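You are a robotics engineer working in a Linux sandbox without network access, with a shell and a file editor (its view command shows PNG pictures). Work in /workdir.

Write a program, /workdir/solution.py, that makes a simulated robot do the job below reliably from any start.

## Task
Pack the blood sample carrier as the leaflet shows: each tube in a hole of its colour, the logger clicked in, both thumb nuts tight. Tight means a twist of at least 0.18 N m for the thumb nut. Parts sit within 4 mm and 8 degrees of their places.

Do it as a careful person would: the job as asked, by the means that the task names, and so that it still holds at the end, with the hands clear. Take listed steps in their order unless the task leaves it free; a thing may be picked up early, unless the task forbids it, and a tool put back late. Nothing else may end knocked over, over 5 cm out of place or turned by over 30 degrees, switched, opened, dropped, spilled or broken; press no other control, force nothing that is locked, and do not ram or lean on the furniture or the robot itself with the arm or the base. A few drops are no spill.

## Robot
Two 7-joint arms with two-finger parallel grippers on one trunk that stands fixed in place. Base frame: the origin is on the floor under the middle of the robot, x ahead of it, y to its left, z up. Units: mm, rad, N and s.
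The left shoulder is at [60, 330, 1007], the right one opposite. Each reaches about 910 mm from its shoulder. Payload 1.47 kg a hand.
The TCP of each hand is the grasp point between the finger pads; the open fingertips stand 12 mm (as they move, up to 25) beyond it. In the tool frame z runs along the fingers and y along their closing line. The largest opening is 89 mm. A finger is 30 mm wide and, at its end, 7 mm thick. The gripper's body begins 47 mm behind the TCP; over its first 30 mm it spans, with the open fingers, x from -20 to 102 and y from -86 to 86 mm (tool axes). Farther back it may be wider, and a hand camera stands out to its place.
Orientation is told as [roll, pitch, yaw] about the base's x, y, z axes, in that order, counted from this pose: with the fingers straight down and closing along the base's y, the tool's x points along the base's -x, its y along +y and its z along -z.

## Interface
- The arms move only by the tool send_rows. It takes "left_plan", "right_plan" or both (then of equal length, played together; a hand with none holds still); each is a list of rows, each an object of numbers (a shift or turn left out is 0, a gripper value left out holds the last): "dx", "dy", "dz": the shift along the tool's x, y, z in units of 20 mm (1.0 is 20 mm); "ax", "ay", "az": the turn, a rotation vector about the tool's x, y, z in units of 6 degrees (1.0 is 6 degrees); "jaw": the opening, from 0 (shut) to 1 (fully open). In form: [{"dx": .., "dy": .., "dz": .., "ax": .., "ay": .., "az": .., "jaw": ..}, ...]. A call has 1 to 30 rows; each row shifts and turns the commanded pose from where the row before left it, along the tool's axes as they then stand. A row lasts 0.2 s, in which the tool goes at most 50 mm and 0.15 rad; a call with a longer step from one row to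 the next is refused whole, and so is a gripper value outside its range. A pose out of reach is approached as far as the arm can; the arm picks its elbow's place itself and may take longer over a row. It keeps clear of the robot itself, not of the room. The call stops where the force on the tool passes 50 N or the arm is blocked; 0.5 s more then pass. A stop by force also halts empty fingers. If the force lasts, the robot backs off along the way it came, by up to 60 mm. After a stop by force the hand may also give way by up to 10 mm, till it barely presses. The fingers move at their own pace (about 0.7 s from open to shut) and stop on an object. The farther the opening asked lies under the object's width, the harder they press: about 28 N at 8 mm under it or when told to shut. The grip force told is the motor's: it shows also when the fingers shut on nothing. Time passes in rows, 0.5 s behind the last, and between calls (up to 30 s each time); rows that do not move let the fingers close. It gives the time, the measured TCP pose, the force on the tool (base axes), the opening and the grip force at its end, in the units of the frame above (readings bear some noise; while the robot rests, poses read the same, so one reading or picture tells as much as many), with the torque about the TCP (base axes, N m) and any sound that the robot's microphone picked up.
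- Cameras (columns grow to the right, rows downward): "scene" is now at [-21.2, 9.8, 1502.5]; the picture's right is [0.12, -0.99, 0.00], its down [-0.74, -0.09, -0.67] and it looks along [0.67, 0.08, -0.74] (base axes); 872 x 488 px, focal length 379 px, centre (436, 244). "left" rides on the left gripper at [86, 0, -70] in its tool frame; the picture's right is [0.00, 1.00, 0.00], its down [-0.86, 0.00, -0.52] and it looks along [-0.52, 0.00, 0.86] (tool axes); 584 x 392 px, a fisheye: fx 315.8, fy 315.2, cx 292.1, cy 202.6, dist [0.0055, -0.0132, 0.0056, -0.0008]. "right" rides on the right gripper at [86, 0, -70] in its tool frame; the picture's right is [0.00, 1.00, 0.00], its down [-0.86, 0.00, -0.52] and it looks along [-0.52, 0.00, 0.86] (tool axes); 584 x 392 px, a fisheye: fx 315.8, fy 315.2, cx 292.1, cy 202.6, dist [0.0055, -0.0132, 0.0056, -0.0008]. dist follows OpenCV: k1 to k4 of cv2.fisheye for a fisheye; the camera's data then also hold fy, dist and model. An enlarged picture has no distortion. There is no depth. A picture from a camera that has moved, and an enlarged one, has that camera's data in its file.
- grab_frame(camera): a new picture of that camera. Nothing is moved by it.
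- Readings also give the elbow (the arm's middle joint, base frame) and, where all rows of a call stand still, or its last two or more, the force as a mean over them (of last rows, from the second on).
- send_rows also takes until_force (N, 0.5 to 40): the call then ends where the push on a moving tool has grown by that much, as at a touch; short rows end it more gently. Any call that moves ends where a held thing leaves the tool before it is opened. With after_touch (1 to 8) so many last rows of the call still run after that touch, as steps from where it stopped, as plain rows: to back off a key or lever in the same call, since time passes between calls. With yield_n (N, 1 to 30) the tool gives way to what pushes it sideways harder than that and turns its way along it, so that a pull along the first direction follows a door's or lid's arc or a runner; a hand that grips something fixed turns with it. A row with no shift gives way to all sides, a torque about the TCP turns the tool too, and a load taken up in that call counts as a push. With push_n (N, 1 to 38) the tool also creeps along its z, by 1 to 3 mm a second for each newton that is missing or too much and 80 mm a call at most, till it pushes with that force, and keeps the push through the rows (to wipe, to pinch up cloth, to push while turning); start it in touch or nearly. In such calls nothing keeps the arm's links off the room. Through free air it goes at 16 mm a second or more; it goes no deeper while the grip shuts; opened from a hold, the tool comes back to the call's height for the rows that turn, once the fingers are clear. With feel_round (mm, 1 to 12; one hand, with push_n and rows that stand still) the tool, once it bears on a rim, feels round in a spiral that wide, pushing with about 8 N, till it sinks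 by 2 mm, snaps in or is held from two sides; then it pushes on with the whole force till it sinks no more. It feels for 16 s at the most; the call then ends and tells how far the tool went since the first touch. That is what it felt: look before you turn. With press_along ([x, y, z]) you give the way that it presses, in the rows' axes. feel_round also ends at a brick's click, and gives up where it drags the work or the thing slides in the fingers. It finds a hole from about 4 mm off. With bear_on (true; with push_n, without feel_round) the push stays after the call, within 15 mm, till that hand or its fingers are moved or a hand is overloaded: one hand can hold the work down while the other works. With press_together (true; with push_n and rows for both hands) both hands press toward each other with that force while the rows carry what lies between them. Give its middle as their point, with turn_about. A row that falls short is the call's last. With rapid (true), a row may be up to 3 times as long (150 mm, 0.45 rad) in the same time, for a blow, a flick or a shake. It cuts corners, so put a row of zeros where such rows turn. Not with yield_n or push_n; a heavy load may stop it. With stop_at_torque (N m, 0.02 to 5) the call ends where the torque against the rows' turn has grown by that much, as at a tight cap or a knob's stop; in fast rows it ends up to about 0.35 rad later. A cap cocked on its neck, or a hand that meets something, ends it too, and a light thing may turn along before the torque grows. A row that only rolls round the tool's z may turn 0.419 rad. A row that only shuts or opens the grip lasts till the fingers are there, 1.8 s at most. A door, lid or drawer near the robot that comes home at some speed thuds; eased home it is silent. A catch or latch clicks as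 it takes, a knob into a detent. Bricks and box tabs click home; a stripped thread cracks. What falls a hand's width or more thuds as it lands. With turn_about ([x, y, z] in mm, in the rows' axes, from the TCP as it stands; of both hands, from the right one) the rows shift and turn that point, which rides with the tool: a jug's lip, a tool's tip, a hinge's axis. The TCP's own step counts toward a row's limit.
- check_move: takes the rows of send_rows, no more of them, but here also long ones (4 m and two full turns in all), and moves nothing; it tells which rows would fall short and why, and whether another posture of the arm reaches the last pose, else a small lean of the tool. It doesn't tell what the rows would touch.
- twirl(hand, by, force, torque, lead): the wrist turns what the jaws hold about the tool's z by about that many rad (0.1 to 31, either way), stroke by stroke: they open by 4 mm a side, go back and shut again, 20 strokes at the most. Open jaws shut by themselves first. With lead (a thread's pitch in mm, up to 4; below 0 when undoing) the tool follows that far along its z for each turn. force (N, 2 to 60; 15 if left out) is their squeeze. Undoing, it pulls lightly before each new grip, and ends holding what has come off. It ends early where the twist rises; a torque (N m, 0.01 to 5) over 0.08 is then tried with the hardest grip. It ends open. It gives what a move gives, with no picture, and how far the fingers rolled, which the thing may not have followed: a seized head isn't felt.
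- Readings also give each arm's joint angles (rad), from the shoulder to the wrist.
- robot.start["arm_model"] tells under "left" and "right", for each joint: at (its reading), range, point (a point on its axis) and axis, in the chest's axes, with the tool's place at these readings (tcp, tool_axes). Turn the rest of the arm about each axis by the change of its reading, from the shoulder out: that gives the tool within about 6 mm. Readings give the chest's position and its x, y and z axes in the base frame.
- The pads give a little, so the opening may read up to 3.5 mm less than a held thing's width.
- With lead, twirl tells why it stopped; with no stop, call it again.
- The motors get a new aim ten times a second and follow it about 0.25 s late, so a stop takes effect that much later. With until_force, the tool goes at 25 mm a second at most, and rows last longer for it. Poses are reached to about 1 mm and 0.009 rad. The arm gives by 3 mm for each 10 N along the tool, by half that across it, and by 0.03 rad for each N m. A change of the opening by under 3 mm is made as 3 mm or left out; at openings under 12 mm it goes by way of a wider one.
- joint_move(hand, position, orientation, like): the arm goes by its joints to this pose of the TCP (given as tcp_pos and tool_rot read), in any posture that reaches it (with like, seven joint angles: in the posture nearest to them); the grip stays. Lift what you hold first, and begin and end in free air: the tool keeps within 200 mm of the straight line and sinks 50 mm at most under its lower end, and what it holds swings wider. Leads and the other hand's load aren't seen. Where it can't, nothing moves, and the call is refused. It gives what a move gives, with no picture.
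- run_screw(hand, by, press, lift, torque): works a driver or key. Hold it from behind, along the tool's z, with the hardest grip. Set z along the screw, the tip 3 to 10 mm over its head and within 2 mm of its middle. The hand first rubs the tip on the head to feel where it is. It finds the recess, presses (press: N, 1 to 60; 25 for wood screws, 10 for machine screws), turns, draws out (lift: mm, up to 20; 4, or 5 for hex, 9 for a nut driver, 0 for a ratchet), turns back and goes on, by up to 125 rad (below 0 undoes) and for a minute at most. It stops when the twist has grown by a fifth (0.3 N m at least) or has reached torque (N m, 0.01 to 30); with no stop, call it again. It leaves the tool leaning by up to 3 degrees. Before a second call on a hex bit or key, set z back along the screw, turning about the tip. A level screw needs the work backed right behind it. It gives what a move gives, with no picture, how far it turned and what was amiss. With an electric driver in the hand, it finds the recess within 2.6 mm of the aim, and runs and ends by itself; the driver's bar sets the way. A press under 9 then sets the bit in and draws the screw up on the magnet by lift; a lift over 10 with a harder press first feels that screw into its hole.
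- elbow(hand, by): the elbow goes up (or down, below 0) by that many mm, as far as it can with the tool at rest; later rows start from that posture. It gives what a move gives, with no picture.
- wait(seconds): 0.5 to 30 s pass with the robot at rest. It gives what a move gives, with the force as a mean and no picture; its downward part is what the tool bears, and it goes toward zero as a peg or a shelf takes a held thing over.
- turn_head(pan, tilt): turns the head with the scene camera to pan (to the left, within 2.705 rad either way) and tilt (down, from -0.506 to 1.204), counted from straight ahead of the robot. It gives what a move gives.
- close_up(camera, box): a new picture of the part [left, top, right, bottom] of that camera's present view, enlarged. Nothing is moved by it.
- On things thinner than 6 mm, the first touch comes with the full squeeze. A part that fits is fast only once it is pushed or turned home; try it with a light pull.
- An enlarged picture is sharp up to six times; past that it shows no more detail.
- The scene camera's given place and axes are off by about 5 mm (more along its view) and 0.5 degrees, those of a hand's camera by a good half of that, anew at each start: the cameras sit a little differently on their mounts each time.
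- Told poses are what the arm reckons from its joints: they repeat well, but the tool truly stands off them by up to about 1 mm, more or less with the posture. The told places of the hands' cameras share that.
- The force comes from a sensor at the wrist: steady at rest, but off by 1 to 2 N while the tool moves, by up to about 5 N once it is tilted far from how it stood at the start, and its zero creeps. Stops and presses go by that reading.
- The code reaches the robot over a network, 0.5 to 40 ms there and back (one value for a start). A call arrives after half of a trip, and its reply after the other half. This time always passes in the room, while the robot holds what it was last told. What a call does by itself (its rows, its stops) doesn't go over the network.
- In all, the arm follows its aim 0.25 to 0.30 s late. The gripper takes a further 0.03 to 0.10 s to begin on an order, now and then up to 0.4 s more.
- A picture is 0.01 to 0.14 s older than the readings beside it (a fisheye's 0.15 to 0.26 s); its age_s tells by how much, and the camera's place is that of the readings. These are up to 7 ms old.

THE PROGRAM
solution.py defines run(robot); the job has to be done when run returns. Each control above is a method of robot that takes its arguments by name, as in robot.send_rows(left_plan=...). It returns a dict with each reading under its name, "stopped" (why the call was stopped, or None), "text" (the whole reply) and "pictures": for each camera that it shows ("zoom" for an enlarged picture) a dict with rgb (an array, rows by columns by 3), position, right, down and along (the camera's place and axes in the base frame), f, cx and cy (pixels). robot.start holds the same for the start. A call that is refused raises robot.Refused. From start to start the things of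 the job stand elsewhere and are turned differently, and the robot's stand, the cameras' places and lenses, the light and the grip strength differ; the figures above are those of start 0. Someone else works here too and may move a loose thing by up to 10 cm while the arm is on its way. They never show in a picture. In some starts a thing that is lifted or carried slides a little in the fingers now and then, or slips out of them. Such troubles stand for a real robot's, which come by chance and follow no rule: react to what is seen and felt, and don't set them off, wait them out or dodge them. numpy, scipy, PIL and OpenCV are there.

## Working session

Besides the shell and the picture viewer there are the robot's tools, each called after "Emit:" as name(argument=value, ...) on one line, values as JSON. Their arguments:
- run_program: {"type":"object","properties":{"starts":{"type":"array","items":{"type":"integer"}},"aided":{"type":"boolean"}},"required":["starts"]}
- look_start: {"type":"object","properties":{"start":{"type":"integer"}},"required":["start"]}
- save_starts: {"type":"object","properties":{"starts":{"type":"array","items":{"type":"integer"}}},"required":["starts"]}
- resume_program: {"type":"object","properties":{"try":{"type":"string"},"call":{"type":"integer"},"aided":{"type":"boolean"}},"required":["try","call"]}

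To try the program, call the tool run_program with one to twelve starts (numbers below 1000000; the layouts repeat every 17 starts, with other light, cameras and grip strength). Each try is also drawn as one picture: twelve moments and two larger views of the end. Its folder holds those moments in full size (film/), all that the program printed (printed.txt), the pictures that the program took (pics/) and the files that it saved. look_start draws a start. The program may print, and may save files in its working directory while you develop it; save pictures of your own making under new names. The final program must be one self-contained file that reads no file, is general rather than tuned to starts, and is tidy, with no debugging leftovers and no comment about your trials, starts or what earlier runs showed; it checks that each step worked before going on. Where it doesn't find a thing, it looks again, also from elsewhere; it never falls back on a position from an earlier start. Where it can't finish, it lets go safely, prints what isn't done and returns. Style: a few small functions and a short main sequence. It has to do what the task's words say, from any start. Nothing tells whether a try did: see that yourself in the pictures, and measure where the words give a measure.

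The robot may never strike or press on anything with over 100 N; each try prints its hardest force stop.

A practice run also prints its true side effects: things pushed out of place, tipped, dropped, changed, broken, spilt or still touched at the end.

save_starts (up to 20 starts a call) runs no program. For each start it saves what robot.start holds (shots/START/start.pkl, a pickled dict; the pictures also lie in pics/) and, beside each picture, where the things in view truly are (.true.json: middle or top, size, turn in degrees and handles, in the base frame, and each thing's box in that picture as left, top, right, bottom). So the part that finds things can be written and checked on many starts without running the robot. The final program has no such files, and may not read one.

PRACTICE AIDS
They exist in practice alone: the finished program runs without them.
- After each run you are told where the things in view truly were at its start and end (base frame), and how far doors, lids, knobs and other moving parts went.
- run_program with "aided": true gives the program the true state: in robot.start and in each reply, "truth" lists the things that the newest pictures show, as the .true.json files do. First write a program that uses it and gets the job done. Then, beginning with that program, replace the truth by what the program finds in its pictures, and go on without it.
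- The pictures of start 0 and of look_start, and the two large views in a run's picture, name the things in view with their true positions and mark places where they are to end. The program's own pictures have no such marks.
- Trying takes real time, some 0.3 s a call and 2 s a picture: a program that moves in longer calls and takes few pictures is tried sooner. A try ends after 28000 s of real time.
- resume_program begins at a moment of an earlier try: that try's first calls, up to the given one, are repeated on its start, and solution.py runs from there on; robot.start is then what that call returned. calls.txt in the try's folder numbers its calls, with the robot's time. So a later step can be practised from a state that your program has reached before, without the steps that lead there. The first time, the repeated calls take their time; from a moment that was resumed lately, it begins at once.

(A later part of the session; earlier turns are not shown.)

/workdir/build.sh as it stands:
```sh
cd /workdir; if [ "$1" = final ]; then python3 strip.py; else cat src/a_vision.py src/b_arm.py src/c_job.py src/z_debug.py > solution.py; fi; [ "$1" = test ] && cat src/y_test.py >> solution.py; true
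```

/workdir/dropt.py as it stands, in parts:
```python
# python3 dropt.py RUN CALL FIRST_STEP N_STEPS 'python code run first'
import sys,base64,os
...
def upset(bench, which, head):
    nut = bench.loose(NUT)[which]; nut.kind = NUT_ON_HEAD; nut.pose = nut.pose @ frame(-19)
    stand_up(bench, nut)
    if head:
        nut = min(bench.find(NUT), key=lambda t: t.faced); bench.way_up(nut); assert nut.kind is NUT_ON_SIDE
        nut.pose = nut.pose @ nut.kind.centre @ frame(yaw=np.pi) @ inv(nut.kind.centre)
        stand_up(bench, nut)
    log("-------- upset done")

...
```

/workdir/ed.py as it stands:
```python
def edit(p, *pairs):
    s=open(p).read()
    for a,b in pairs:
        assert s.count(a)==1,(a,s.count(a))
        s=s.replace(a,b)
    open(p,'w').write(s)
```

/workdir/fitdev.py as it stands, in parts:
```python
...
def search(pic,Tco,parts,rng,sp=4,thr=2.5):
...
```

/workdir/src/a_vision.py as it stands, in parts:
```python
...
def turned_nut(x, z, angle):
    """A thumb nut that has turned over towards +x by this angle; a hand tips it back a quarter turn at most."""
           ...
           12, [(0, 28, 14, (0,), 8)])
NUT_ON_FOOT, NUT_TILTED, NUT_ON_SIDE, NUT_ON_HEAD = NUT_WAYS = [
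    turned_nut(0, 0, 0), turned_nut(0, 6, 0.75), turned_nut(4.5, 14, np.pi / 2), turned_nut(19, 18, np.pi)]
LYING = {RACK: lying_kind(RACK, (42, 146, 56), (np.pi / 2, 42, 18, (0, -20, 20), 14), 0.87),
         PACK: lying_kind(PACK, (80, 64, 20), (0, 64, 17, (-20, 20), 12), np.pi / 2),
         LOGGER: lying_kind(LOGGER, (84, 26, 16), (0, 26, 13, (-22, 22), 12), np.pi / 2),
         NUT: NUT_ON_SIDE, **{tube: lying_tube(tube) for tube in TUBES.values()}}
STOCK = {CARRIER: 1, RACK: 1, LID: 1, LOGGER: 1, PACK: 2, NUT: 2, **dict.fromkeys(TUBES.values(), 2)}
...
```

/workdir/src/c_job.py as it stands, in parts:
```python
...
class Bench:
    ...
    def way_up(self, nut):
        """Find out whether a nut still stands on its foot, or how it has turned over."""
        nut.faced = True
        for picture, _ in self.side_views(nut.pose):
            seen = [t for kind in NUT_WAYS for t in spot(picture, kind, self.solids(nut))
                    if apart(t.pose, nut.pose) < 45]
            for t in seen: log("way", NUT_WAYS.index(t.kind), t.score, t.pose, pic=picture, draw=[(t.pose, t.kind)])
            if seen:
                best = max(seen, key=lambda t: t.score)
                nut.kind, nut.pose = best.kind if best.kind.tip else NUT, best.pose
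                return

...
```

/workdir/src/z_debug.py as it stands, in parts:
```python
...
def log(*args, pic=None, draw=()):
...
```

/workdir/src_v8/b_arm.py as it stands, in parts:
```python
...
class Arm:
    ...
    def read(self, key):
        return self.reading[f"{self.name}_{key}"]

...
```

View /workdir/m.png

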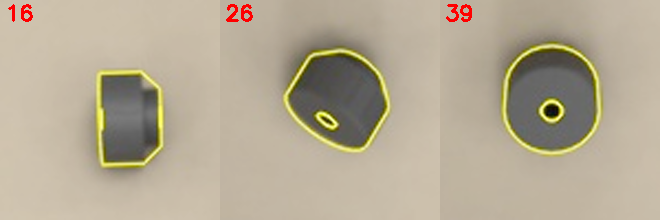

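```bash
cd /workdir && python3 - <<'E'
from ed import edit
edit('src/a_vision.py',
("""NUT_ON_FOOT, NUT_TILTED, NUT_ON_SIDE, NUT_ON_HEAD = NUT_WAYS = [
    turned_nut(0, 0, 0), turned_nut(0, 6, 0.75), turned_nut(4.5, 14, np.pi / 2), turned_nut(19, 18, np.pi)]
""", """NUT_WAYS = {"foot": turned_nut(0, 0, 0), "edge": turned_nut(0, 6, 0.75),
            "side": turned_nut(4.5, 14, np.pi / 2), "head": turned_nut(19, 18, np.pi)}
"""),
("NUT: NUT_ON_SIDE,", 'NUT: NUT_WAYS["side"],'))
edit('src/c_job.py', ("for kind in NUT_WAYS for t", "for kind in NUT_WAYS.values() for t"), ("NUT_WAYS.index(t.kind)", "list(NUT_WAYS.values()).index(t.kind)"))
edit('dropt.py', ("nut.kind = NUT_ON_HEAD", 'nut.kind = NUT_WAYS["head"]'), ("is NUT_ON_SIDE", 'is NUT_WAYS["side"]'))
E
sh build.sh final; awk 'length>120 {print FNR": "$0}' solution.py; sh build.sh; python3 src/plan1.py 2>&1 | tail -3 | cut -c1-200
```

```text
14 5s nutl25/2 ->(560,140) racl10/2 tubl15/4d17 tubl20/4d17 tubl20/4d17 pacl5/1 pacl15/2 logl10/4 lidr25/2 nutl25/2 nutr5/1 Sl0:183 Sr0:183
15 5s racl5/2 ->(560,180) racr15/2 tubl25/4d8 tubl20/4d17 tubl25/4d8 tubl20/4d17 tubl30/4d8 tubl25/4d8 pacl30/6d14 pacr15/2 logr35/4d7 lidr25/2 nutl20/2 nutr5/1 Sl20:85 Sr0:183
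16 3s racl10/3 tubl10/4d17 tubl10/4d17 pacl15/3 pacl25/7d8 logl20/5d13 lidr40/4 nutl10/1 nutr15/2 Sl5:169 Sl15:113
```

Emit:
run_program(starts=[204,205,206,207,208,209,210,211,212,213,214,215])

```text
start 204: the program ran to its end; ended at 1219 s after 789 calls; force stops 0; side effects: none; picture: runs/074_start204/film.png
truly, at the start (base frame, mm): sample carrier middle [732.0, 102.0, 803.0], turned -106.0 degrees; white tube rack middle [687.0, 485.0, 761.0], turned 174.0 degrees; carrier lid middle [676.0, -179.0, 796.0], turned -95.0 degrees; purple sample tube middle [694.0, 307.0, 788.0], turned -89.0 degrees; purple sample tube middle [733.0, 268.0, 788.0], turned -89.0 degrees; red sample tube middle [692.0, 387.0, 788.0], turned -39.0 degrees; red sample tube middle [731.0, 348.0, 788.0], turned -39.0 degrees; yellow sample tube middle [695.0, 267.0, 788.0], turned -114.0 degrees; yellow sample tube middle [730.0, 388.0, 788.0], turned -114.0 degrees; green sample tube middle [693.0, 347.0, 788.0], turned -64.0 degrees; green sample tube middle [732.0, 308.0, 788.0], turned -64.0 degrees; cool pack middle [790.0, -83.0, 784.0], turned -69.0 degrees; cool pack middle [561.0, -113.0, 784.0], turned 114.0 degrees; temperature logger middle [578.0, 92.0, 782.0], turned -103.0 degrees; thumb nut middle [540.0, -240.0, 749.0], turned 73.0 degrees; thumb nut middle [526.0, 134.0, 749.0], turned -121.0 degrees
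truly, at the end (base frame, mm): sample carrier middle [730.0, 103.0, 803.0], turned -107.0 degrees; white tube rack middle [709.0, 109.0, 773.0], turned -107.0 degrees; carrier lid middle [731.0, 103.0, 822.0], turned -107.0 degrees; purple sample tube middle [737.0, 151.0, 802.0], turned -77.0 degrees; purple sample tube middle [710.0, 158.0, 802.0], turned -108.0 degrees; red sample tube middle [728.0, 120.0, 802.0], turned 3.0 degrees; red sample tube middle [700.0, 128.0, 802.0], turned -65.0 degrees; yellow sample tube middle [691.0, 98.0, 802.0], turned -130.0 degrees; yellow sample tube middle [718.0, 90.0, 802.0], turned -127.0 degrees; green sample tube middle [681.0, 67.0, 802.0], turned -87.0 degrees; green sample tube middle [708.0, 59.0, 802.0], turned -88.0 degrees; cool pack middle [748.0, 42.0, 796.0], turned -106.0 degrees; cool pack middle [778.0, 144.0, 796.0], turned 73.0 degrees; temperature logger middle [763.0, 93.0, 794.0], turned -108.0 degrees; thumb nut middle [703.0, 13.0, 860.0], turned 109.0 degrees; thumb nut middle [758.0, 193.0, 860.0], turned -146.0 degrees
Trouble (put in a green tube): stopped in row 5 (left hand): the held thing left the tool; the commanded pose is now the measured one
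The carrier is packed.

start 205: the program ran to its end; ended at 1154 s after 749 calls; force stops 0; side effects: none; picture: runs/074_start205/film.png
truly, at the start (base frame, mm): sample carrier middle [702.0, -89.0, 803.0], turned -95.0 degrees; white tube rack middle [598.0, 179.0, 761.0], turned -78.0 degrees; carrier lid middle [691.0, -401.0, 796.0], turned 109.0 degrees; purple sample tube middle [685.0, 120.0, 788.0], turned -90.0 degrees; purple sample tube middle [723.0, 80.0, 788.0], turned -90.0 degrees; red sample tube middle [685.0, 200.0, 788.0], turned -40.0 degrees; red sample tube middle [723.0, 160.0, 788.0], turned -40.0 degrees; yellow sample tube middle [685.0, 80.0, 788.0], turned -115.0 degrees; yellow sample tube middle [723.0, 200.0, 788.0], turned -115.0 degrees; green sample tube middle [685.0, 160.0, 788.0], turned -65.0 degrees; green sample tube middle [723.0, 120.0, 788.0], turned -65.0 degrees; cool pack middle [562.0, -198.0, 784.0], turned -48.0 degrees; cool pack middle [555.0, -361.0, 784.0], turned 107.0 degrees; temperature logger middle [618.0, 59.0, 782.0], turned -79.0 degrees; thumb nut middle [797.0, 109.0, 749.0], turned 133.0 degrees; thumb nut middle [585.0, 2.0, 749.0], turned -46.0 degrees
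truly, at the end (base frame, mm): sample carrier middle [702.0, -89.0, 803.0], turned -95.0 degrees; white tube rack middle [680.0, -87.0, 773.0], turned -95.0 degrees; carrier lid middle [702.0, -88.0, 822.0], turned 85.0 degrees; purple sample tube middle [698.0, -40.0, 802.0], turned -93.0 degrees; purple sample tube middle [670.0, -38.0, 802.0], turned -100.0 degrees; red sample tube middle [695.0, -72.0, 802.0], turned -19.0 degrees; red sample tube middle [667.0, -69.0, 802.0], turned -52.0 degrees; yellow sample tube middle [693.0, -103.0, 802.0], turned -61.0 degrees; yellow sample tube middle [665.0, -102.0, 802.0], turned -116.0 degrees; green sample tube middle [690.0, -135.0, 802.0], turned -8.0 degrees; green sample tube middle [662.0, -133.0, 802.0], turned -75.0 degrees; cool pack middle [741.0, -38.0, 796.0], turned -95.0 degrees; cool pack middle [732.0, -145.0, 796.0], turned 85.0 degrees; temperature logger middle [735.0, -92.0, 794.0], turned -94.0 degrees; thumb nut middle [694.0, -182.0, 860.0], turned 64.0 degrees; thumb nut middle [709.0, 5.0, 860.0], turned -52.0 degrees
Trouble (put in the rack): the rack is not where it was
The carrier is packed.

start 206: the program ran to its end; ended at 1180 s after 763 calls; force stops 0; side effects: none; picture: runs/074_start206/film.png
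truly, at the start (base frame, mm): sample carrier middle [696.0, 58.0, 803.0], turned 3.0 degrees; white tube rack middle [576.0, 285.0, 761.0], turned -90.0 degrees; carrier lid middle [724.0, -228.0, 796.0], turned -109.0 degrees; purple sample tube middle [662.0, 355.0, 788.0], turned -105.0 degrees; purple sample tube middle [688.0, 307.0, 788.0], turned -105.0 degrees; red sample tube middle [684.0, 432.0, 788.0], turned -55.0 degrees; red sample tube middle [710.0, 384.0, 788.0], turned -55.0 degrees; yellow sample tube middle [652.0, 317.0, 788.0], turned -130.0 degrees; yellow sample tube middle [720.0, 422.0, 788.0], turned -130.0 degrees; green sample tube middle [673.0, 394.0, 788.0], turned -80.0 degrees; green sample tube middle [699.0, 345.0, 788.0], turned -80.0 degrees; cool pack middle [530.0, -28.0, 784.0], turned 107.0 degrees; cool pack middle [574.0, -277.0, 784.0], turned -120.0 degrees; temperature logger middle [675.0, 196.0, 782.0], turned -126.0 degrees; thumb nut middle [548.0, 151.0, 749.0], turned 126.0 degrees; thumb nut middle [547.0, -111.0, 749.0], turned 96.0 degrees
truly, at the end (base frame, mm): sample carrier middle [696.0, 58.0, 803.0], turned 2.0 degrees; white tube rack middle [697.0, 37.0, 773.0], turned 2.0 degrees; carrier lid middle [697.0, 57.0, 822.0], turned -178.0 degrees; purple sample tube middle [649.0, 21.0, 802.0], turned 164.0 degrees; purple sample tube middle [648.0, 49.0, 802.0], turned -130.0 degrees; red sample tube middle [680.0, 50.0, 802.0], turned -53.0 degrees; red sample tube middle [681.0, 22.0, 802.0], turned -51.0 degrees; yellow sample tube middle [712.0, 52.0, 802.0], turned -128.0 degrees; yellow sample tube middle [714.0, 23.0, 802.0], turned -134.0 degrees; green sample tube middle [745.0, 24.0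, 802.0], turned -71.0 degrees; green sample tube middle [744.0, 52.0, 802.0], turned -79.0 degrees; cool pack middle [641.0, 90.0, 796.0], turned 2.0 degrees; cool pack middle [747.0, 94.0, 796.0], turned -178.0 degrees; temperature logger middle [695.0, 92.0, 794.0], turned 2.0 degrees; thumb nut middle [790.0, 62.0, 860.0], turned 123.0 degrees; thumb nut middle [602.0, 55.0, 860.0], turned 74.0 degrees
Trouble (put on the lid): the lid is not where it was
The carrier is packed.

start 207: the program ran to its end; ended at 1102 s after 697 calls; force stops 0; side effects: none; picture: runs/074_start207/film.png
truly, at the start (base frame, mm): sample carrier middle [714.0, 9.0, 803.0], turned -95.0 degrees; white tube rack middle [594.0, 365.0, 761.0], turned 112.0 degrees; carrier lid middle [743.0, -261.0, 796.0], turned -100.0 degrees; purple sample tube middle [703.0, 248.0, 788.0], turned -79.0 degrees; purple sample tube middle [747.0, 216.0, 788.0], turned -79.0 degrees; red sample tube middle [688.0, 327.0, 788.0], turned -29.0 degrees; red sample tube middle [733.0, 294.0, 788.0], turned -29.0 degrees; yellow sample tube middle [710.0, 209.0, 788.0], turned -104.0 degrees; yellow sample tube middle [725.0, 334.0, 788.0], turned -104.0 degrees; green sample tube middle [695.0, 287.0, 788.0], turned -54.0 degrees; green sample tube middle [740.0, 255.0, 788.0], turned -54.0 degrees; cool pack middle [568.0, -166.0, 784.0], turned 115.0 degrees; cool pack middle [586.0, -380.0, 784.0], turned -68.0 degrees; temperature logger middle [636.0, 182.0, 782.0], turned -91.0 degrees; thumb nut middle [595.0, 65.0, 749.0], turned 9.0 degrees; thumb nut middle [585.0, 4.0, 749.0], turned 53.0 degrees
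truly, at the end (base frame, mm): sample carrier middle [714.0, 8.0, 803.0], turned -95.0 degrees; white tube rack middle [692.0, 10.0, 773.0], turned -94.0 degrees; carrier lid middle [715.0, 7.0, 822.0], turned -95.0 degrees; purple sample tube middle [682.0, 59.0, 802.0], turned -84.0 degrees; purple sample tube middle [710.0, 57.0, 802.0], turned -55.0 degrees; red sample tube middle [708.0, 25.0, 802.0], turned -33.0 degrees; red sample tube middle [680.0, 27.0, 802.0], turned -33.0 degrees; yellow sample tube middle [677.0, -5.0, 802.0], turned -114.0 degrees; yellow sample tube middle [705.0, -7.0, 802.0], turned -112.0 degrees; green sample tube middle [702.0, -39.0, 802.0], turned -58.0 degrees; green sample tube middle [675.0, -37.0, 802.0], turned -54.0 degrees; cool pack middle [753.0, 58.0, 796.0], turned 85.0 degrees; cool pack middle [744.0, -48.0, 796.0], turned -95.0 degrees; temperature logger middle [748.0, 6.0, 794.0], turned -93.0 degrees; thumb nut middle [707.0, -85.0, 860.0], turned -27.0 degrees; thumb nut middle [722.0, 102.0, 860.0], turned 85.0 degrees
The carrier is packed.

start 208: the program ran to its end; ended at 1417 s after 1145 calls; force stops 0; side effects: none; picture: runs/074_start208/film.png
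truly, at the start (base frame, mm): sample carrier middle [665.0, -26.0, 803.0], turned -84.0 degrees; white tube rack middle [551.0, 216.0, 761.0], turned 82.0 degrees; carrier lid middle [676.0, -331.0, 796.0], turned 95.0 degrees; purple sample tube middle [718.0, 261.0, 788.0], turned -115.0 degrees; purple sample tube middle [735.0, 208.0, 788.0], turned -115.0 degrees; red sample tube middle [752.0, 333.0, 788.0], turned -65.0 degrees; red sample tube middle [769.0, 281.0, 788.0], turned -65.0 degrees; yellow sample tube middle [701.0, 225.0, 788.0], turned -140.0 degrees; yellow sample tube middle [786.0, 317.0, 788.0], turned -140.0 degrees; green sample tube middle [735.0, 297.0, 788.0], turned -90.0 degrees; green sample tube middle [752.0, 245.0, 788.0], turned -90.0 degrees; cool pack middle [543.0, -398.0, 784.0], turned 125.0 degrees; cool pack middle [537.0, -251.0, 784.0], turned -178.0 degrees; temperature logger middle [527.0, 38.0, 782.0], turned -93.0 degrees; thumb nut middle [561.0, -185.0, 749.0], turned -64.0 degrees; thumb nut middle [787.0, 84.0, 749.0], turned -7.0 degrees
truly, at the end (base frame, mm): sample carrier middle [659.0, -24.0, 803.0], turned -86.0 degrees; white tube rack middle [636.0, -26.0, 773.0], turned -86.0 degrees; carrier lid middle [659.0, -23.0, 822.0], turned 94.0 degrees; purple sample tube middle [646.0, 23.0, 802.0], turned -141.0 degrees; purple sample tube middle [618.0, 20.0, 802.0], turned -81.0 degrees; red sample tube middle [621.0, -12.0, 802.0], turned -82.0 degrees; red sample tube middle [649.0, -10.0, 802.0], turned -122.0 degrees; yellow sample tube middle [623.0, -44.0, 802.0], turned -127.0 degrees; yellow sample tube middle [651.0, -41.0, 802.0], turned 135.0 degrees; green sample tube middle [653.0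, -73.0, 802.0], turned -177.0 degrees; green sample tube middle [626.0, -76.0, 802.0], turned -83.0 degrees; cool pack middle [689.0, 32.0, 796.0], turned 94.0 degrees; cool pack middle [697.0, -74.0, 796.0], turned 94.0 degrees; temperature logger middle [693.0, -21.0, 794.0], turned -86.0 degrees; thumb nut middle [651.0, 70.0, 866.0], turned -5.0 degrees; thumb nut middle [680.0, -122.0, 863.0], turned -22.0 degrees
Trouble (put on a thumb nut): the thumb nut does not show in its seat
Trouble (put on a thumb nut): the thumb nut is not where it was
Trouble (put on a thumb nut): the thumb nut is not where it was
Trouble (put on a thumb nut): the thumb nut is not where it was
Trouble (put on a thumb nut): the thumb nut is not where it was
Trouble (put on a thumb nut): the thumb nut is not where it was
Not done: put on a thumb nut; tighten a thumb nut; tighten a thumb nut

start 209: the program ran to its end; ended at 1111 s after 705 calls; force stops 0; side effects: none; picture: runs/074_start209/film.png
truly, at the start (base frame, mm): sample carrier middle [710.0, 8.0, 803.0], turned -80.0 degrees; white tube rack middle [550.0, 278.0, 761.0], turned -80.0 degrees; carrier lid middle [685.0, -394.0, 796.0], turned 167.0 degrees; purple sample tube middle [671.0, 251.0, 788.0], turned -88.0 degrees; purple sample tube middle [711.0, 212.0, 788.0], turned -88.0 degrees; red sample tube middle [668.0, 331.0, 788.0], turned -38.0 degrees; red sample tube middle [708.0, 292.0, 788.0], turned -38.0 degrees; yellow sample tube middle [673.0, 211.0, 788.0], turned -113.0 degrees; yellow sample tube middle [706.0, 332.0, 788.0], turned -113.0 degrees; green sample tube middle [670.0, 291.0, 788.0], turned -63.0 degrees; green sample tube middle [709.0, 252.0, 788.0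], turned -63.0 degrees; cool pack middle [559.0, -252.0, 784.0], turned 174.0 degrees; cool pack middle [677.0, -223.0, 784.0], turned -150.0 degrees; temperature logger middle [587.0, 110.0, 782.0], turned -102.0 degrees; thumb nut middle [772.0, -167.0, 749.0], turned -155.0 degrees; thumb nut middle [525.0, 120.0, 749.0], turned -52.0 degrees
truly, at the end (base frame, mm): sample carrier middle [709.0, 8.0, 803.0], turned -80.0 degrees; white tube rack middle [688.0, 4.0, 773.0], turned -79.0 degrees; carrier lid middle [710.0, 9.0, 822.0], turned 100.0 degrees; purple sample tube middle [693.0, 54.0, 802.0], turned -136.0 degrees; purple sample tube middle [665.0, 48.0, 802.0], turned -76.0 degrees; red sample tube middle [699.0, 22.0, 802.0], turned -88.0 degrees; red sample tube middle [671.0, 17.0, 802.0], turned -28.0 degrees; yellow sample tube middle [677.0, -14.0, 802.0], turned -102.0 degrees; yellow sample tube middle [704.0, -9.0, 802.0], turned 168.0 degrees; green sample tube middle [711.0, -41.0, 802.0], turned -144.0 degrees; green sample tube middle [683.0, -46.0, 802.0], turned -122.0 degrees; cool pack middle [752.0, -38.0, 796.0], turned 100.0 degrees; cool pack middle [733.0, 66.0, 796.0], turned -80.0 degrees; temperature logger middle [742.0, 14.0, 794.0], turned -81.0 degrees; thumb nut middle [726.0, -85.0, 860.0], turned 153.0 degrees; thumb nut middle [692.0, 100.0, 860.0], turned -36.0 degrees
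The carrier is packed.

start 210: the program ran to its end; ended at 1161 s after 743 calls; force stops 0; side effects: none; picture: runs/074_start210/film.png
truly, at the start (base frame, mm): sample carrier middle [682.0, 46.0, 803.0], turned -90.0 degrees; white tube rack middle [560.0, 250.0, 761.0], turned -109.0 degrees; carrier lid middle [696.0, -279.0, 796.0], turned 98.0 degrees; purple sample tube middle [698.0, 278.0, 788.0], turned -127.0 degrees; purple sample tube middle [705.0, 223.0, 788.0], turned -127.0 degrees; red sample tube middle [747.0, 342.0, 788.0], turned -77.0 degrees; red sample tube middle [753.0, 287.0, 788.0], turned -77.0 degrees; yellow sample tube middle [674.0, 246.0, 788.0], turned -152.0 degrees; yellow sample tube middle [777.0, 319.0, 788.0], turned -152.0 degrees; green sample tube middle [722.0, 310.0, 788.0], turned -102.0 degrees; green sample tube middle [729.0, 255.0, 788.0], turned -102.0 degrees; cool pack middle [544.0, -175.0, 784.0], turned 120.0 degrees; cool pack middle [806.0, 4.0, 784.0], turned 96.0 degrees; temperature logger middle [519.0, 84.0, 782.0], turned -82.0 degrees; thumb nut middle [570.0, 33.0, 749.0], turned -115.0 degrees; thumb nut middle [779.0, 122.0, 749.0], turned -122.0 degrees
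truly, at the end (base frame, mm): sample carrier middle [681.0, 46.0, 803.0], turned -91.0 degrees; white tube rack middle [659.0, 46.0, 773.0], turned -91.0 degrees; carrier lid middle [682.0, 47.0, 822.0], turned 89.0 degrees; purple sample tube middle [645.0, 95.0, 802.0], turned -127.0 degrees; purple sample tube middle [673.0, 95.0, 802.0], turned 174.0 degrees; red sample tube middle [673.0, 63.0, 802.0], turned -134.0 degrees; red sample tube middle [644.0, 63.0, 802.0], turned -41.0 degrees; yellow sample tube middle [644.0, 31.0, 802.0], turned -163.0 degrees; yellow sample tube middle [673.0, 31.0, 802.0], turned 117.0 degrees; green sample tube middle [673.0, -1.0, 802.0], turned 167.0 degrees; green sample tube middle [644.0, -1.0, 802.0], turned -99.0 degrees; cool pack middle [717.0, 99.0, 796.0], turned 89.0 degrees; cool pack middle [716.0, -7.0, 796.0], turned 90.0 degrees; temperature logger middle [715.0, 46.0, 794.0], turned -91.0 degrees; thumb nut middle [682.0, 140.0, 860.0], turned -109.0 degrees; thumb nut middle [681.0, -48.0, 860.0], turned -171.0 degrees
Trouble (make the thumb nuts reachable): the thumb nut is not where it was
The carrier is packed.

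start 211: the program ran to its end; ended at 1227 s after 768 calls; force stops 0; side effects: none; picture: runs/074_start211/film.png
truly, at the start (base frame, mm): sample carrier middle [697.0, -26.0, 803.0], turned -109.0 degrees; white tube rack middle [579.0, 245.0, 761.0], turned 86.0 degrees; carrier lid middle [678.0, -330.0, 796.0], turned 84.0 degrees; purple sample tube middle [718.0, 212.0, 788.0], turned -83.0 degrees; purple sample tube middle [760.0, 176.0, 788.0], turned -83.0 degrees; red sample tube middle [708.0, 291.0, 788.0], turned -33.0 degrees; red sample tube middle [751.0, 256.0, 788.0], turned -33.0 degrees; yellow sample tube middle [722.0, 172.0, 788.0], turned -108.0 degrees; yellow sample tube middle [746.0, 296.0, 788.0], turned -108.0 degrees; green sample tube middle [713.0, 251.0, 788.0], turned -58.0 degrees; green sample tube middle [755.0, 216.0, 788.0], turned -58.0 degrees; cool pack middle [545.0, -108.0, 784.0], turned -19.0 degrees; cool pack middle [566.0, -182.0, 784.0], turned -68.0 degrees; temperature logger middle [582.0, 130.0, 782.0], turned -65.0 degrees; thumb nut middle [565.0, 75.0, 749.0], turned -147.0 degrees; thumb nut middle [527.0, -296.0, 749.0], turned 95.0 degrees
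truly, at the end (base frame, mm): sample carrier middle [696.0, -24.0, 803.0], turned -108.0 degrees; white tube rack middle [675.0, -18.0, 773.0], turned -109.0 degrees; carrier lid middle [696.0, -25.0, 822.0], turned 72.0 degrees; purple sample tube middle [678.0, 32.0, 802.0], turned -100.0 degrees; purple sample tube middle [704.0, 23.0, 802.0], turned -69.0 degrees; red sample tube middle [667.0, 2.0, 802.0], turned -45.0 degrees; red sample tube middle [694.0, -8.0, 802.0], turned -50.0 degrees; yellow sample tube middle [684.0, -37.0, 802.0], turned -69.0 degrees; yellow sample tube middle [657.0, -29.0, 802.0], turned -128.0 degrees; green sample tube middle [673.0, -68.0, 802.0], turned -76.0 degrees; green sample tube middle [646.0, -59.0, 802.0], turned -79.0 degrees; cool pack middle [745.0, 15.0, 796.0], turned 72.0 degrees; cool pack middle [711.0, -85.0, 796.0], turned -108.0 degrees; temperature logger middle [728.0, -35.0, 794.0], turned -109.0 degrees; thumb nut middle [725.0, 65.0, 860.0], turned -137.0 degrees; thumb nut middle [666.0, -114.0, 860.0], turned 74.0 degrees
Trouble (put on a thumb nut): the thumb nut is not in the grip
The carrier is packed.

start 212: the program ran to its end; ended at 1327 s after 796 calls; force stops 0; side effects: none; picture: runs/074_start212/film.png
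truly, at the start (base frame, mm): sample carrier middle [612.0, -96.0, 803.0], turned -91.0 degrees; white tube rack middle [732.0, 83.0, 761.0], turned -174.0 degrees; carrier lid middle [775.0, -351.0, 796.0], turned 0.0 degrees; purple sample tube middle [649.0, 206.0, 788.0], turned -97.0 degrees; purple sample tube middle [682.0, 162.0, 788.0], turned -97.0 degrees; red sample tube middle [658.0, 286.0, 788.0], turned -47.0 degrees; red sample tube middle [691.0, 241.0, 788.0], turned -47.0 degrees; yellow sample tube middle [644.0, 167.0, 788.0], turned -122.0 degrees; yellow sample tube middle [696.0, 281.0, 788.0], turned -122.0 degrees; green sample tube middle [653.0, 246.0, 788.0], turned -72.0 degrees; green sample tube middle [686.0, 202.0, 788.0], turned -72.0 degrees; cool pack middle [516.0, -277.0, 784.0], turned -100.0 degrees; cool pack middle [581.0, -359.0, 784.0], turned 64.0 degrees; temperature logger middle [575.0, 131.0, 782.0], turned -81.0 degrees; thumb nut middle [713.0, -160.0, 749.0], turned 155.0 degrees; thumb nut middle [798.0, 232.0, 749.0], turned -90.0 degrees
truly, at the end (base frame, mm): sample carrier middle [611.0, -101.0, 803.0], turned -93.0 degrees; white tube rack middle [589.0, -99.0, 773.0], turned -93.0 degrees; carrier lid middle [611.0, -100.0, 822.0], turned 87.0 degrees; purple sample tube middle [577.0, -50.0, 802.0], turned -98.0 degrees; purple sample tube middle [605.0, -51.0, 802.0], turned -156.0 degrees; red sample tube middle [604.0, -83.0, 802.0], turned -139.0 degrees; red sample tube middle [575.0, -82.0, 802.0], turned -45.0 degrees; yellow sample tube middle [573.0, -114.0, 802.0], turned -120.0 degrees; yellow sample tube middle [602.0, -115.0, 802.0], turned 147.0 degrees; green sample tube middle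 [601.0, -148.0, 802.0], turned -163.0 degrees; green sample tube middle [572.0, -146.0, 802.0], turned -67.0 degrees; cool pack middle [649.0, -50.0, 796.0], turned -93.0 degrees; cool pack middle [643.0, -155.0, 796.0], turned 87.0 degrees; temperature logger middle [645.0, -103.0, 794.0], turned -95.0 degrees; thumb nut middle [606.0, -194.0, 860.0], turned -139.0 degrees; thumb nut middle [616.0, -7.0, 860.0], turned -148.0 degrees
Trouble (put on the lid): the lid is not where it was
Trouble (put on a thumb nut): the thumb nut does not show in its seat
The carrier is packed.

start 213: the program ran to its end; ended at 1131 s after 743 calls; force stops 0; side effects: none; picture: runs/074_start213/film.png
truly, at the start (base frame, mm): sample carrier middle [697.0, 102.0, 803.0], turned -69.0 degrees; white tube rack middle [565.0, 403.0, 761.0], turned -108.0 degrees; carrier lid middle [722.0, -181.0, 796.0], turned -78.0 degrees; purple sample tube middle [694.0, 321.0, 788.0], turned -64.0 degrees; purple sample tube middle [746.0, 302.0, 788.0], turned -64.0 degrees; red sample tube middle [660.0, 394.0, 788.0], turned -14.0 degrees; red sample tube middle [711.0, 374.0, 788.0], turned -14.0 degrees; yellow sample tube middle [712.0, 285.0, 788.0], turned -89.0 degrees; yellow sample tube middle [694.0, 410.0, 788.0], turned -89.0 degrees; green sample tube middle [677.0, 357.0, 788.0], turned -39.0 degrees; green sample tube middle [729.0, 338.0, 788.0], turned -39.0 degrees; cool pack middle [553.0, -89.0, 784.0], turned -10.0 degrees; cool pack middle [562.0, -184.0, 784.0], turned -147.0 degrees; temperature logger middle [562.0, 183.0, 782.0], turned -59.0 degrees; thumb nut middle [558.0, 124.0, 749.0], turned 156.0 degrees; thumb nut middle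 [574.0, -299.0, 749.0], turned 179.0 degrees
truly, at the end (base frame, mm): sample carrier middle [694.0, 101.0, 803.0], turned -69.0 degrees; white tube rack middle [673.0, 93.0, 773.0], turned -69.0 degrees; carrier lid middle [694.0, 102.0, 822.0], turned -69.0 degrees; purple sample tube middle [668.0, 143.0, 802.0], turned -76.0 degrees; purple sample tube middle [642.0, 132.0, 802.0], turned -74.0 degrees; red sample tube middle [654.0, 102.0, 802.0], turned -24.0 degrees; red sample tube middle [680.0, 113.0, 802.0], turned -114.0 degrees; yellow sample tube middle [692.0, 83.0, 802.0], turned -155.0 degrees; yellow sample tube middle [666.0, 72.0, 802.0], turned -69.0 degrees; green sample tube middle [703.0, 53.0, 802.0], turned -106.0 degrees; green sample tube middle [677.0, 43.0, 802.0], turned -17.0 degrees; cool pack middle [708.0, 162.0, 796.0], turned 111.0 degrees; cool pack middle [745.0, 64.0, 796.0], turned -69.0 degrees; temperature logger middle [725.0, 113.0, 794.0], turned -69.0 degrees; thumb nut middle [661.0, 189.0, 860.0], turned 115.0 degrees; thumb nut middle [727.0, 13.0, 860.0], turned 133.0 degrees
Trouble (put in the rack): the rack is not where it was
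The carrier is packed.

start 214: the program ran to its end; ended at 1322 s after 846 calls; force stops 0; side effects: none; picture: runs/074_start214/film.png
truly, at the start (base frame, mm): sample carrier middle [719.0, -93.0, 803.0], turned -102.0 degrees; white tube rack middle [603.0, 176.0, 761.0], turned 111.0 degrees; carrier lid middle [691.0, -330.0, 796.0], turned 23.0 degrees; purple sample tube middle [715.0, 143.0, 788.0], turned -100.0 degrees; purple sample tube middle [745.0, 97.0, 788.0], turned -100.0 degrees; red sample tube middle [729.0, 222.0, 788.0], turned -50.0 degrees; red sample tube middle [759.0, 175.0, 788.0], turned -50.0 degrees; yellow sample tube middle [707.0, 103.0, 788.0], turned -125.0 degrees; yellow sample tube middle [766.0, 215.0, 788.0], turned -125.0 degrees; green sample tube middle [722.0, 182.0, 788.0], turned -75.0 degrees; green sample tube middle [752.0, 136.0, 788.0], turned -75.0 degrees; cool pack middle [626.0, -497.0, 784.0], turned -174.0 degrees; cool pack middle [550.0, -161.0, 784.0], turned -17.0 degrees; temperature logger middle [597.0, 52.0, 782.0], turned -91.0 degrees; thumb nut middle [603.0, -71.0, 749.0], turned -164.0 degrees; thumb nut middle [540.0, 63.0, 749.0], turned -166.0 degrees
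truly, at the end (base frame, mm): sample carrier middle [722.0, -98.0, 803.0], turned -105.0 degrees; white tube rack middle [701.0, -93.0, 773.0], turned -105.0 degrees; carrier lid middle [722.0, -99.0, 822.0], turned 75.0 degrees; purple sample tube middle [701.0, -43.0, 802.0], turned -115.0 degrees; purple sample tube middle [728.0, -50.0, 802.0], turned -114.0 degrees; red sample tube middle [719.0, -81.0, 802.0], turned -37.0 degrees; red sample tube middle [692.0, -74.0, 802.0], turned -61.0 degrees; yellow sample tube middle [710.0, -111.0, 802.0], turned -83.0 degrees; yellow sample tube middle [683.0, -104.0, 802.0], turned -144.0 degrees; green sample tube middle [702.0, -143.0, 802.0], turned -85.0 degrees; green sample tube middle [675.0, -136.0, 802.0], turned -59.0 degrees; cool pack middle [741.0, -158.0, 796.0], turned -105.0 degrees; cool pack middle [769.0, -56.0, 796.0], turned -105.0 degrees; temperature logger middle [754.0, -107.0, 794.0], turned -107.0 degrees; thumb nut middle [697.0, -189.0, 860.0], turned 147.0 degrees; thumb nut middle [746.0, -8.0, 860.0], turned -180.0 degrees
Trouble (put on a thumb nut): the thumb nut does not show in its seat
The carrier is packed.

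start 215: the program ran to its end; ended at 1097 s after 680 calls; force stops 0; side effects: none; picture: runs/074_start215/film.png
truly, at the start (base frame, mm): sample carrier middle [675.0, -106.0, 803.0], turned -89.0 degrees; white tube rack middle [579.0, 150.0, 761.0], turned -92.0 degrees; carrier lid middle [650.0, -356.0, 796.0], turned 91.0 degrees; purple sample tube middle [667.0, 135.0, 788.0], turned -82.0 degrees; purple sample tube middle [710.0, 101.0, 788.0], turned -82.0 degrees; red sample tube middle [656.0, 214.0, 788.0], turned -32.0 degrees; red sample tube middle [700.0, 180.0, 788.0], turned -32.0 degrees; yellow sample tube middle [673.0, 95.0, 788.0], turned -107.0 degrees; yellow sample tube middle [694.0, 220.0, 788.0], turned -107.0 degrees; green sample tube middle [662.0, 175.0, 788.0], turned -57.0 degrees; green sample tube middle [705.0, 140.0, 788.0], turned -57.0 degrees; cool pack middle [544.0, -237.0, 784.0], turned 116.0 degrees; cool pack middle [545.0, -478.0, 784.0], turned -90.0 degrees; temperature logger middle [558.0, -3.0, 782.0], turned -91.0 degrees; thumb nut middle [566.0, -59.0, 749.0], turned 85.0 degrees; thumb nut middle [531.0, -324.0, 749.0], turned -67.0 degrees
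truly, at the end (base frame, mm): sample carrier middle [675.0, -106.0, 803.0], turned -89.0 degrees; white tube rack middle [653.0, -107.0, 773.0], turned -89.0 degrees; carrier lid middle [675.0, -105.0, 822.0], turned 90.0 degrees; purple sample tube middle [637.0, -59.0, 802.0], turned -87.0 degrees; purple sample tube middle [665.0, -58.0, 802.0], turned -141.0 degrees; red sample tube middle [666.0, -90.0, 802.0], turned -119.0 degrees; red sample tube middle [639.0, -91.0, 802.0], turned -95.0 degrees; yellow sample tube middle [667.0, -122.0, 802.0], turned -46.0 degrees; yellow sample tube middle [639.0, -122.0, 802.0], turned -176.0 degrees; green sample tube middle [668.0, -154.0, 802.0], turned 2.0 degrees; green sample tube middle [640.0, -155.0, 802.0], turned -52.0 degrees; cool pack middle [710.0, -158.0, 796.0], turned 91.0 degrees; cool pack middle [709.0, -52.0, 796.0], turned -89.0 degrees; temperature logger middle [709.0, -106.0, 794.0], turned -90.0 degrees; thumb nut middle [676.0, -200.0, 860.0], turned 26.0 degrees; thumb nut middle [674.0, -12.0, 860.0], turned -72.0 degrees
The carrier is packed.
```

```bash
cd /workdir; for s in 208 212 214; do echo "=== $s"; awk '/##### put on a thumb/{f=1} /##### tighten/{f=0} f' runs/074_start$s/log.txt | grep -v "^survey" | cut -c1-150 | head -$([ $s = 208 ] && echo 62 || echo 0); done
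```

```text
=== 208
##### put on a thumb nut 505 
== thumb nut right 1.54 width 28 lean 15.00 drop 0 [0.3 0.7 0.3 1.3 -0.3 1.0 0.5] 
  at thumb nut 1.00 <561.1 -185.2 740.0|0.0 -0.0 -1.3> #64
  at thumb nut 1.00 <561.3 -185.0 740.0|0.0 -0.0 -1.3> #65
  gripped 28.10 24.20 <-0.2 0.0 0.2|0.2 -0.3 0.1> 
  held 1.00 <-0.4 0.3 -0.9|-0.0 0.0 -0.0> carrier 0.69 <665.2 -23.4 740.0|-0.0 -0.0 -84.1> #66
    gap [-0.0 0.5 7.1] [-0.002 -0.000 -0.001] [-0.6, -0.6, -0.2] 
    gap [-0.2 0.2 6.2] [-0.003 -0.002 -0.002] [-0.5, -0.5, -0.5] 
   >> 678.30 ['the right tool went since the first touch: [-4.0, 1.4, -0.9]'] 
    gap [-4.5 1.5 -1.3] [0.0 -0.0 0.0] [-6.8, -8.1, 7.8] 
  placed 0.95 <-2.3 -4.1 -0.2|0.1 -0.0 0.1> rival 1.00 <-2.0 -4.2 1.0|-2.0 -5.0 1.0> 1.00 #67
##### put on a thumb nut 536 
== thumb nut left 1.89 width 28 lean 20.00 drop 0 [-0.3 0.0 -0.1 1.7 0.1 1.2 -0.4] 
  at thumb nut 1.00 <640.2 160.2 740.0|-0.0 -0.0 -30.0> #68
  at thumb nut 0.98 <640.3 160.3 740.0|-0.0 -0.0 -30.0> #69
  gripped 27.80 24.60 <-0.0 -0.6 0.0|0.2 0.0 0.1> 
  held 1.00 <-0.2 -0.3 0.1|0.0 -0.1 0.0> carrier 0.78 <669.6 -23.1 740.0|-0.0 -0.0 -85.5> #70
    gap [0.1 -0.6 8.9] [0.001 0.002 -0.001] [-0.2, -0.3, 1.3] 
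    gap [0.5 -1.1 8.8] [-0.002 -0.000 -0.003] [-0.3, 0.0, 1.4] 
   >> 722.90 ['the left tool went since the first touch: [1.8, -0.4, -5.4]', 'stopped in row 3 (left hand): it sank and bears again, or is held from t
    gap [2.5 -1.4 3.0] [-0.006 -0.005 -0.001] [0.0, -0.4, 1.7] 
  placed 0.25 <-1.6 -1.7 1.6|0.0 -0.0 -0.1> rival 0.22 <-3.4 0.6 -1.2|1.8 -1.4 -0.2> 0.75 #71
TROUBLE the thumb nut does not show in its seat 
##### put on a thumb nut 571 
review 0.89 <659.9 -23.6 765.4|-0.0 -0.0 -85.6> <665.6 -26.1 766.0|-0.0 -0.0 -84.1> #72
review 0.84 <659.7 -23.6 765.6|-0.0 -0.0 -85.6> <665.6 -26.1 766.0|-0.0 -0.0 -84.1> #73
  placed 0.02 <2.0 -4.2 0.4|0.1 0.0 -0.0> rival 0.64 <5.5 12.7 5.5|1.6 -13.0 -1.4> 0.28 #78
found thumb nut 0 0.33 <720.5 -156.1 740.0|0.0 0.0 -3.9> 
== thumb nut right 3.65 width 28 lean 30.00 drop 0 [-0.7 0.9 0.7 1.2 0.4 1.3 -1.8] 
  at thumb nut 0.00 <720.5 -156.1 740.0|0.0 -0.0 86.1> #93
TROUBLE the thumb nut is not where it was 
##### put on a thumb nut 691 
review 0.82 <659.8 -23.6 765.5|-0.0 -0.0 -85.6> <659.9 -23.6 766.0|-0.0 -0.0 -85.6> #94
review 0.85 <659.9 -23.5 765.6|-0.0 -0.0 -85.6> <659.9 -23.6 766.0|-0.0 -0.0 -85.6> #95
  placed 0.16 <-4.4 -3.3 -1.8|0.1 -0.1 0.0> rival 0.67 <3.3 10.4 3.5|-7.2 -0.6 -0.7> 0.81 #100
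found thumb nut 0 0.33 <720.7 -155.9 740.0|0.0 0.0 -3.8> 
== thumb nut right 3.66 width 28 lean 30.00 drop 0 [-0.4 0.8 0.2 1.2 0.8 1.4 -2.0] 
  at thumb nut 0.06 <724.7 -151.6 740.0|0.0 -0.0 86.2> #115
TROUBLE the thumb nut is not where it was 
##### put on a thumb nut 809 
review 0.83 <659.9 -23.7 765.3|-0.0 -0.0 -85.5> <659.9 -23.5 766.0|-0.0 -0.0 -85.6> #116
review 0.86 <659.8 -23.5 765.4|-0.0 -0.0 -85.6> <659.9 -23.5 766.0|-0.0 -0.0 -85.6> #117
  placed 0.09 <-3.6 0.7 -1.2|-0.0 -0.1 0.0> rival 0.68 <3.6 10.6 3.2|-6.9 -1.5 0.3> 0.59 #122
found thumb nut 0 0.36 <720.4 -155.5 740.0|0.0 0.0 1.0> 
== thumb nut right 3.67 width 28 lean 30.00 drop 0 [-0.0 0.1 -0.3 1.7 0.1 1.2 -0.4] 
  at thumb nut 0.28 <711.1 -134.7 740.0|0.0 0.0 91.0> #137
TROUBLE the thumb nut is not where it was 
##### put on a thumb nut 927 
review 0.82 <659.6 -23.6 765.6|-0.0 -0.0 -85.5> <659.8 -23.5 766.0|-0.0 -0.0 -85.6> #138
review 0.84 <659.6 -23.7 765.4|-0.0 -0.0 -85.5> <659.8 -23.5 766.0|-0.0 -0.0 -85.6> #139
  placed 0.22 <-5.2 -3.1 -2.0|0.1 -0.1 0.0> rival 0.66 <3.4 10.8 3.4|-6.4 -0.4 0.4> 0.84 #144
found thumb nut 0 0.38 <720.4 -155.8 740.0|0.0 0.0 -3.6> 
== thumb nut right 3.67 width 28 lean 30.00 drop 0 [-0.1 0.8 -0.2 1.2 1.0 1.5 -2.0] 
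  at thumb nut 0.03 <722.0 -154.9 740.0|0.0 0.0 86.4> #159
TROUBLE the thumb nut is not where it was 
##### put on a thumb nut 1045 
review 0.82 <659.8 -23.6 765.4|-0.0 -0.0 -85.5> <659.6 -23.7 766.0|-0.0 -0.0 -85.5> #160
review 0.86 <659.8 -23.5 765.4|-0.0 -0.0 -85.5> <659.6 -23.7 766.0|-0.0 -0.0 -85.5> #161
  placed 0.24 <-4.9 -3.2 -2.1|0.1 -0.1 -0.1> rival 0.72 <3.6 10.6 2.9|-7.2 -0.5 -0.3> 0.81 #166
found thumb nut 0 0.38 <681.8 -153.3 740.0|-0.0 -0.0 -3.3> 
== thumb nut right 4.72 width 28 lean 35.00 drop 0 [0.7 0.1 -1.1 1.7 0.2 1.3 -0.4] 
  at thumb nut 0.06 <682.3 -152.1 740.0|-0.0 -0.0 86.7> #177
=== 212
=== 214
```

```bash
cd /workdir && cat > nutstat.py <<'E'
import re,glob,sys,numpy as np
rows=[]
for run in sorted(sum((glob.glob('runs/'+p+'_*') for p in sys.argv[1:]),[])):
    txt=open(run+'/log.txt').read()
    for blk in txt.split('##### ')[1:]:
        if not blk.startswith('put on a thumb'): continue
        m=re.search(r'== thumb nut (\w+) \S+ width 28 lean (\S+)',blk)
        held=re.findall(r'held (\S+) <(\S+) (\S+) (\S+)\|.*carrier (\S+)',blk)
        if not held: continue
        gaps=re.findall(r'gap \[(\S+) (\S+) (\S+)\]',blk[blk.index('held'):]); went=re.findall(r'first touch: \[(\S+), (\S+), (\S+)\]',blk)
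        rows.append((run[5:],m[1],float(m[2]),len(held),[float(g[2]) for g in gaps],[tuple(map(float,w)) for w in went],'TROUBLE' in blk))
n=len(rows); print(n,'placements; needed feel',sum(bool(r[5]) for r in rows),'retries',sum(r[3]>1 for r in rows),'trouble',sum(r[6] for r in rows))
for lo,hi in ((0,7),(7,17),(17,27),(27,60)):
    rr=[r for r in rows if lo<=r[2]<hi]; print('lean',lo,hi,len(rr),'feel',sum(bool(r[5]) for r in rr),'far',sum(any(np.hypot(*w[:2])>3 for w in r[5]) for r in rr))
for r in rows:
    if r[5] and (r[3]>1 or r[6] or np.hypot(*r[5][0][:2])>3): print(r[0],r[1],r[2],r[3],r[4][:6],r[5][:2],r[6])
print('first stop heights',np.histogram([r[4][0] for r in rows],bins=[-9,4,5,6,7,8,9,10,20])[0])
E
python3 nutstat.py 066 067 069 074
```

```text
Traceback (most recent call last):
  File "/workdir/nutstat.py", line 11, in <module>
    rows.append((run[5:],m[1],float(m[2]),len(held),[float(g[2]) for g in gaps],[tuple(map(float,w)) for w in went],'TROUBLE' in blk))
                                                                                 ~~~~~^^^^^^^^^^^^^^
ValueError: could not convert string to float: "-0.3]'"
```

```bash
cd /workdir && sed -i 's/first touch: \\\[(\\S+), (\\S+), (\\S+)\\\]/first touch: \\[([-\\d.]+), ([-\\d.]+), ([-\\d.]+)\\]/' nutstat.py && cat >> nutstat.py <<'E'
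print('final gaps',np.histogram([r[4][-1] for r in rows],bins=[-9,-2,-1,0,1,2,3,4,6,20])[0])
print('second stop (no feel)',sorted(r[4][1] for r in rows if not r[5]))
print('feel: stop2, sank',[(r[4][1],r[5][0]) for r in rows if r[5]])
E
python3 nutstat.py 061 066 067 069 074
```

```text
100 placements; needed feel 32 retries 0 trouble 5
lean 0 7 18 feel 12 far 3
lean 7 17 31 feel 8 far 3
lean 17 27 42 feel 11 far 4
lean 27 60 9 feel 1 far 0
061_start160 right 0.0 1 [8.0, 8.0, -1.0] [(-3.7, 0.6, -9.1)] False
061_start166 left 5.0 1 [7.8, 7.8, -1.4] [(-3.1, 0.7, -9.0)] False
066_start173 right 25.0 1 [9.0, 8.9, -0.2] [(-3.0, 2.2, -9.2)] False
066_start177 right 0.0 1 [7.8, 7.8, -1.3] [(-3.0, -0.2, -9.0)] False
067_start180 right 25.0 1 [7.5, 6.7, -0.5] [(-3.0, -2.0, -0.3)] False
067_start189 left 25.0 1 [7.8, 7.3, 0.0] [(-1.6, 5.0, -0.3)] True
069_start201 right 10.0 1 [8.2, 8.2, -0.8] [(-3.6, -0.2, -9.0)] False
074_start208 right 15.0 1 [7.1, 6.2, -1.3] [(-4.0, 1.4, -0.9)] False
074_start208 left 20.0 1 [8.9, 8.8, 3.0] [(1.8, -0.4, -5.4)] True
074_start212 right 10.0 1 [6.8, 5.8, -1.0] [(-3.7, -4.5, -0.3)] True
074_start214 right 25.0 1 [6.9, 7.4, -0.3] [(-3.8, -3.9, -0.3)] True
first stop heights [ 1 23 20 20 29  6  1  0]
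final gaps [ 0 17 61 18  2  0  1  1  0]
second stop (no feel) [-1.9, -1.7, -1.6, -1.6, -1.5, -1.2, -1.1, -1.1, -1.1, -1.0, -1.0, -1.0, -1.0, -0.9, -0.9, -0.8, -0.7, -0.7, -0.6, -0.6, -0.6, -0.6, -0.5, -0.5, -0.5, -0.4, -0.4, -0.4, -0.4, -0.4, -0.4, -0.4, -0.4, -0.3, -0.3, -0.3, -0.3, -0.3, -0.3, -0.3, -0.3, -0.2, -0.2, -0.2, -0.2, -0.2, -0.1, -0.1, 0.0, -0.0, 0.0, -0.0, 0.1, 0.1, 0.1, 0.1, 0.2, 0.2, 0.3, 0.3, 0.3, 0.4, 0.4, 0.6, 0.6, 1.5, 1.6, 4.6]
feel: stop2, sank [(6.2, (-1.6, 0.5, -0.2)), (5.9, (-1.9, 0.3, -0.1)), (7.1, (-1.1, 0.8, -7.6)), (8.0, (-3.7, 0.6, -9.1)), (6.9, (-0.9, -0.7, -7.7)), (6.8, (-1.5, 0.0, -7.2)), (7.2, (-2.0, -0.8, -8.0)), (7.8, (-3.1, 0.7, -9.0)), (7.6, (0.5, 0.8, -7.5)), (8.9, (-3.0, 2.2, -9.2)), (7.8, (-3.0, -0.2, -9.0)), (7.7, (-1.2, 0.2, -7.7)), (8.2, (-1.9, -1.2, -8.2)), (6.7, (-3.0, -2.0, -0.3)), (5.7, (-2.1, 0.0, 0.0)), (6.2, (-2.2, 1.0, -0.1)), (5.8, (-2.0, -0.9, -0.2)), (7.6, (-2.2, -0.9, -8.4)), (7.3, (-1.6, -0.5, -8.3)), (6.2, (-1.2, -0.6, -7.4)), (7.3, (-1.6, 5.0, -0.3)), (7.1, (-1.1, 1.1, -7.6)), (7.4, (-1.6, -0.2, -8.2)), (8.2, (-3.6, -0.2, -9.0)), (6.5, (-1.4, -1.1, -7.5)), (7.1, (-1.5, -0.3, -7.6)), (6.2, (-4.0, 1.4, -0.9)), (8.8, (1.8, -0.4, -5.4)), (6.8, (-0.5, -1.0, -7.8)), (7.1, (-1.7, -0.5, -8.4)), (5.8, (-3.7, -4.5, -0.3)), (7.4, (-3.8, -3.9, -0.3))]
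```

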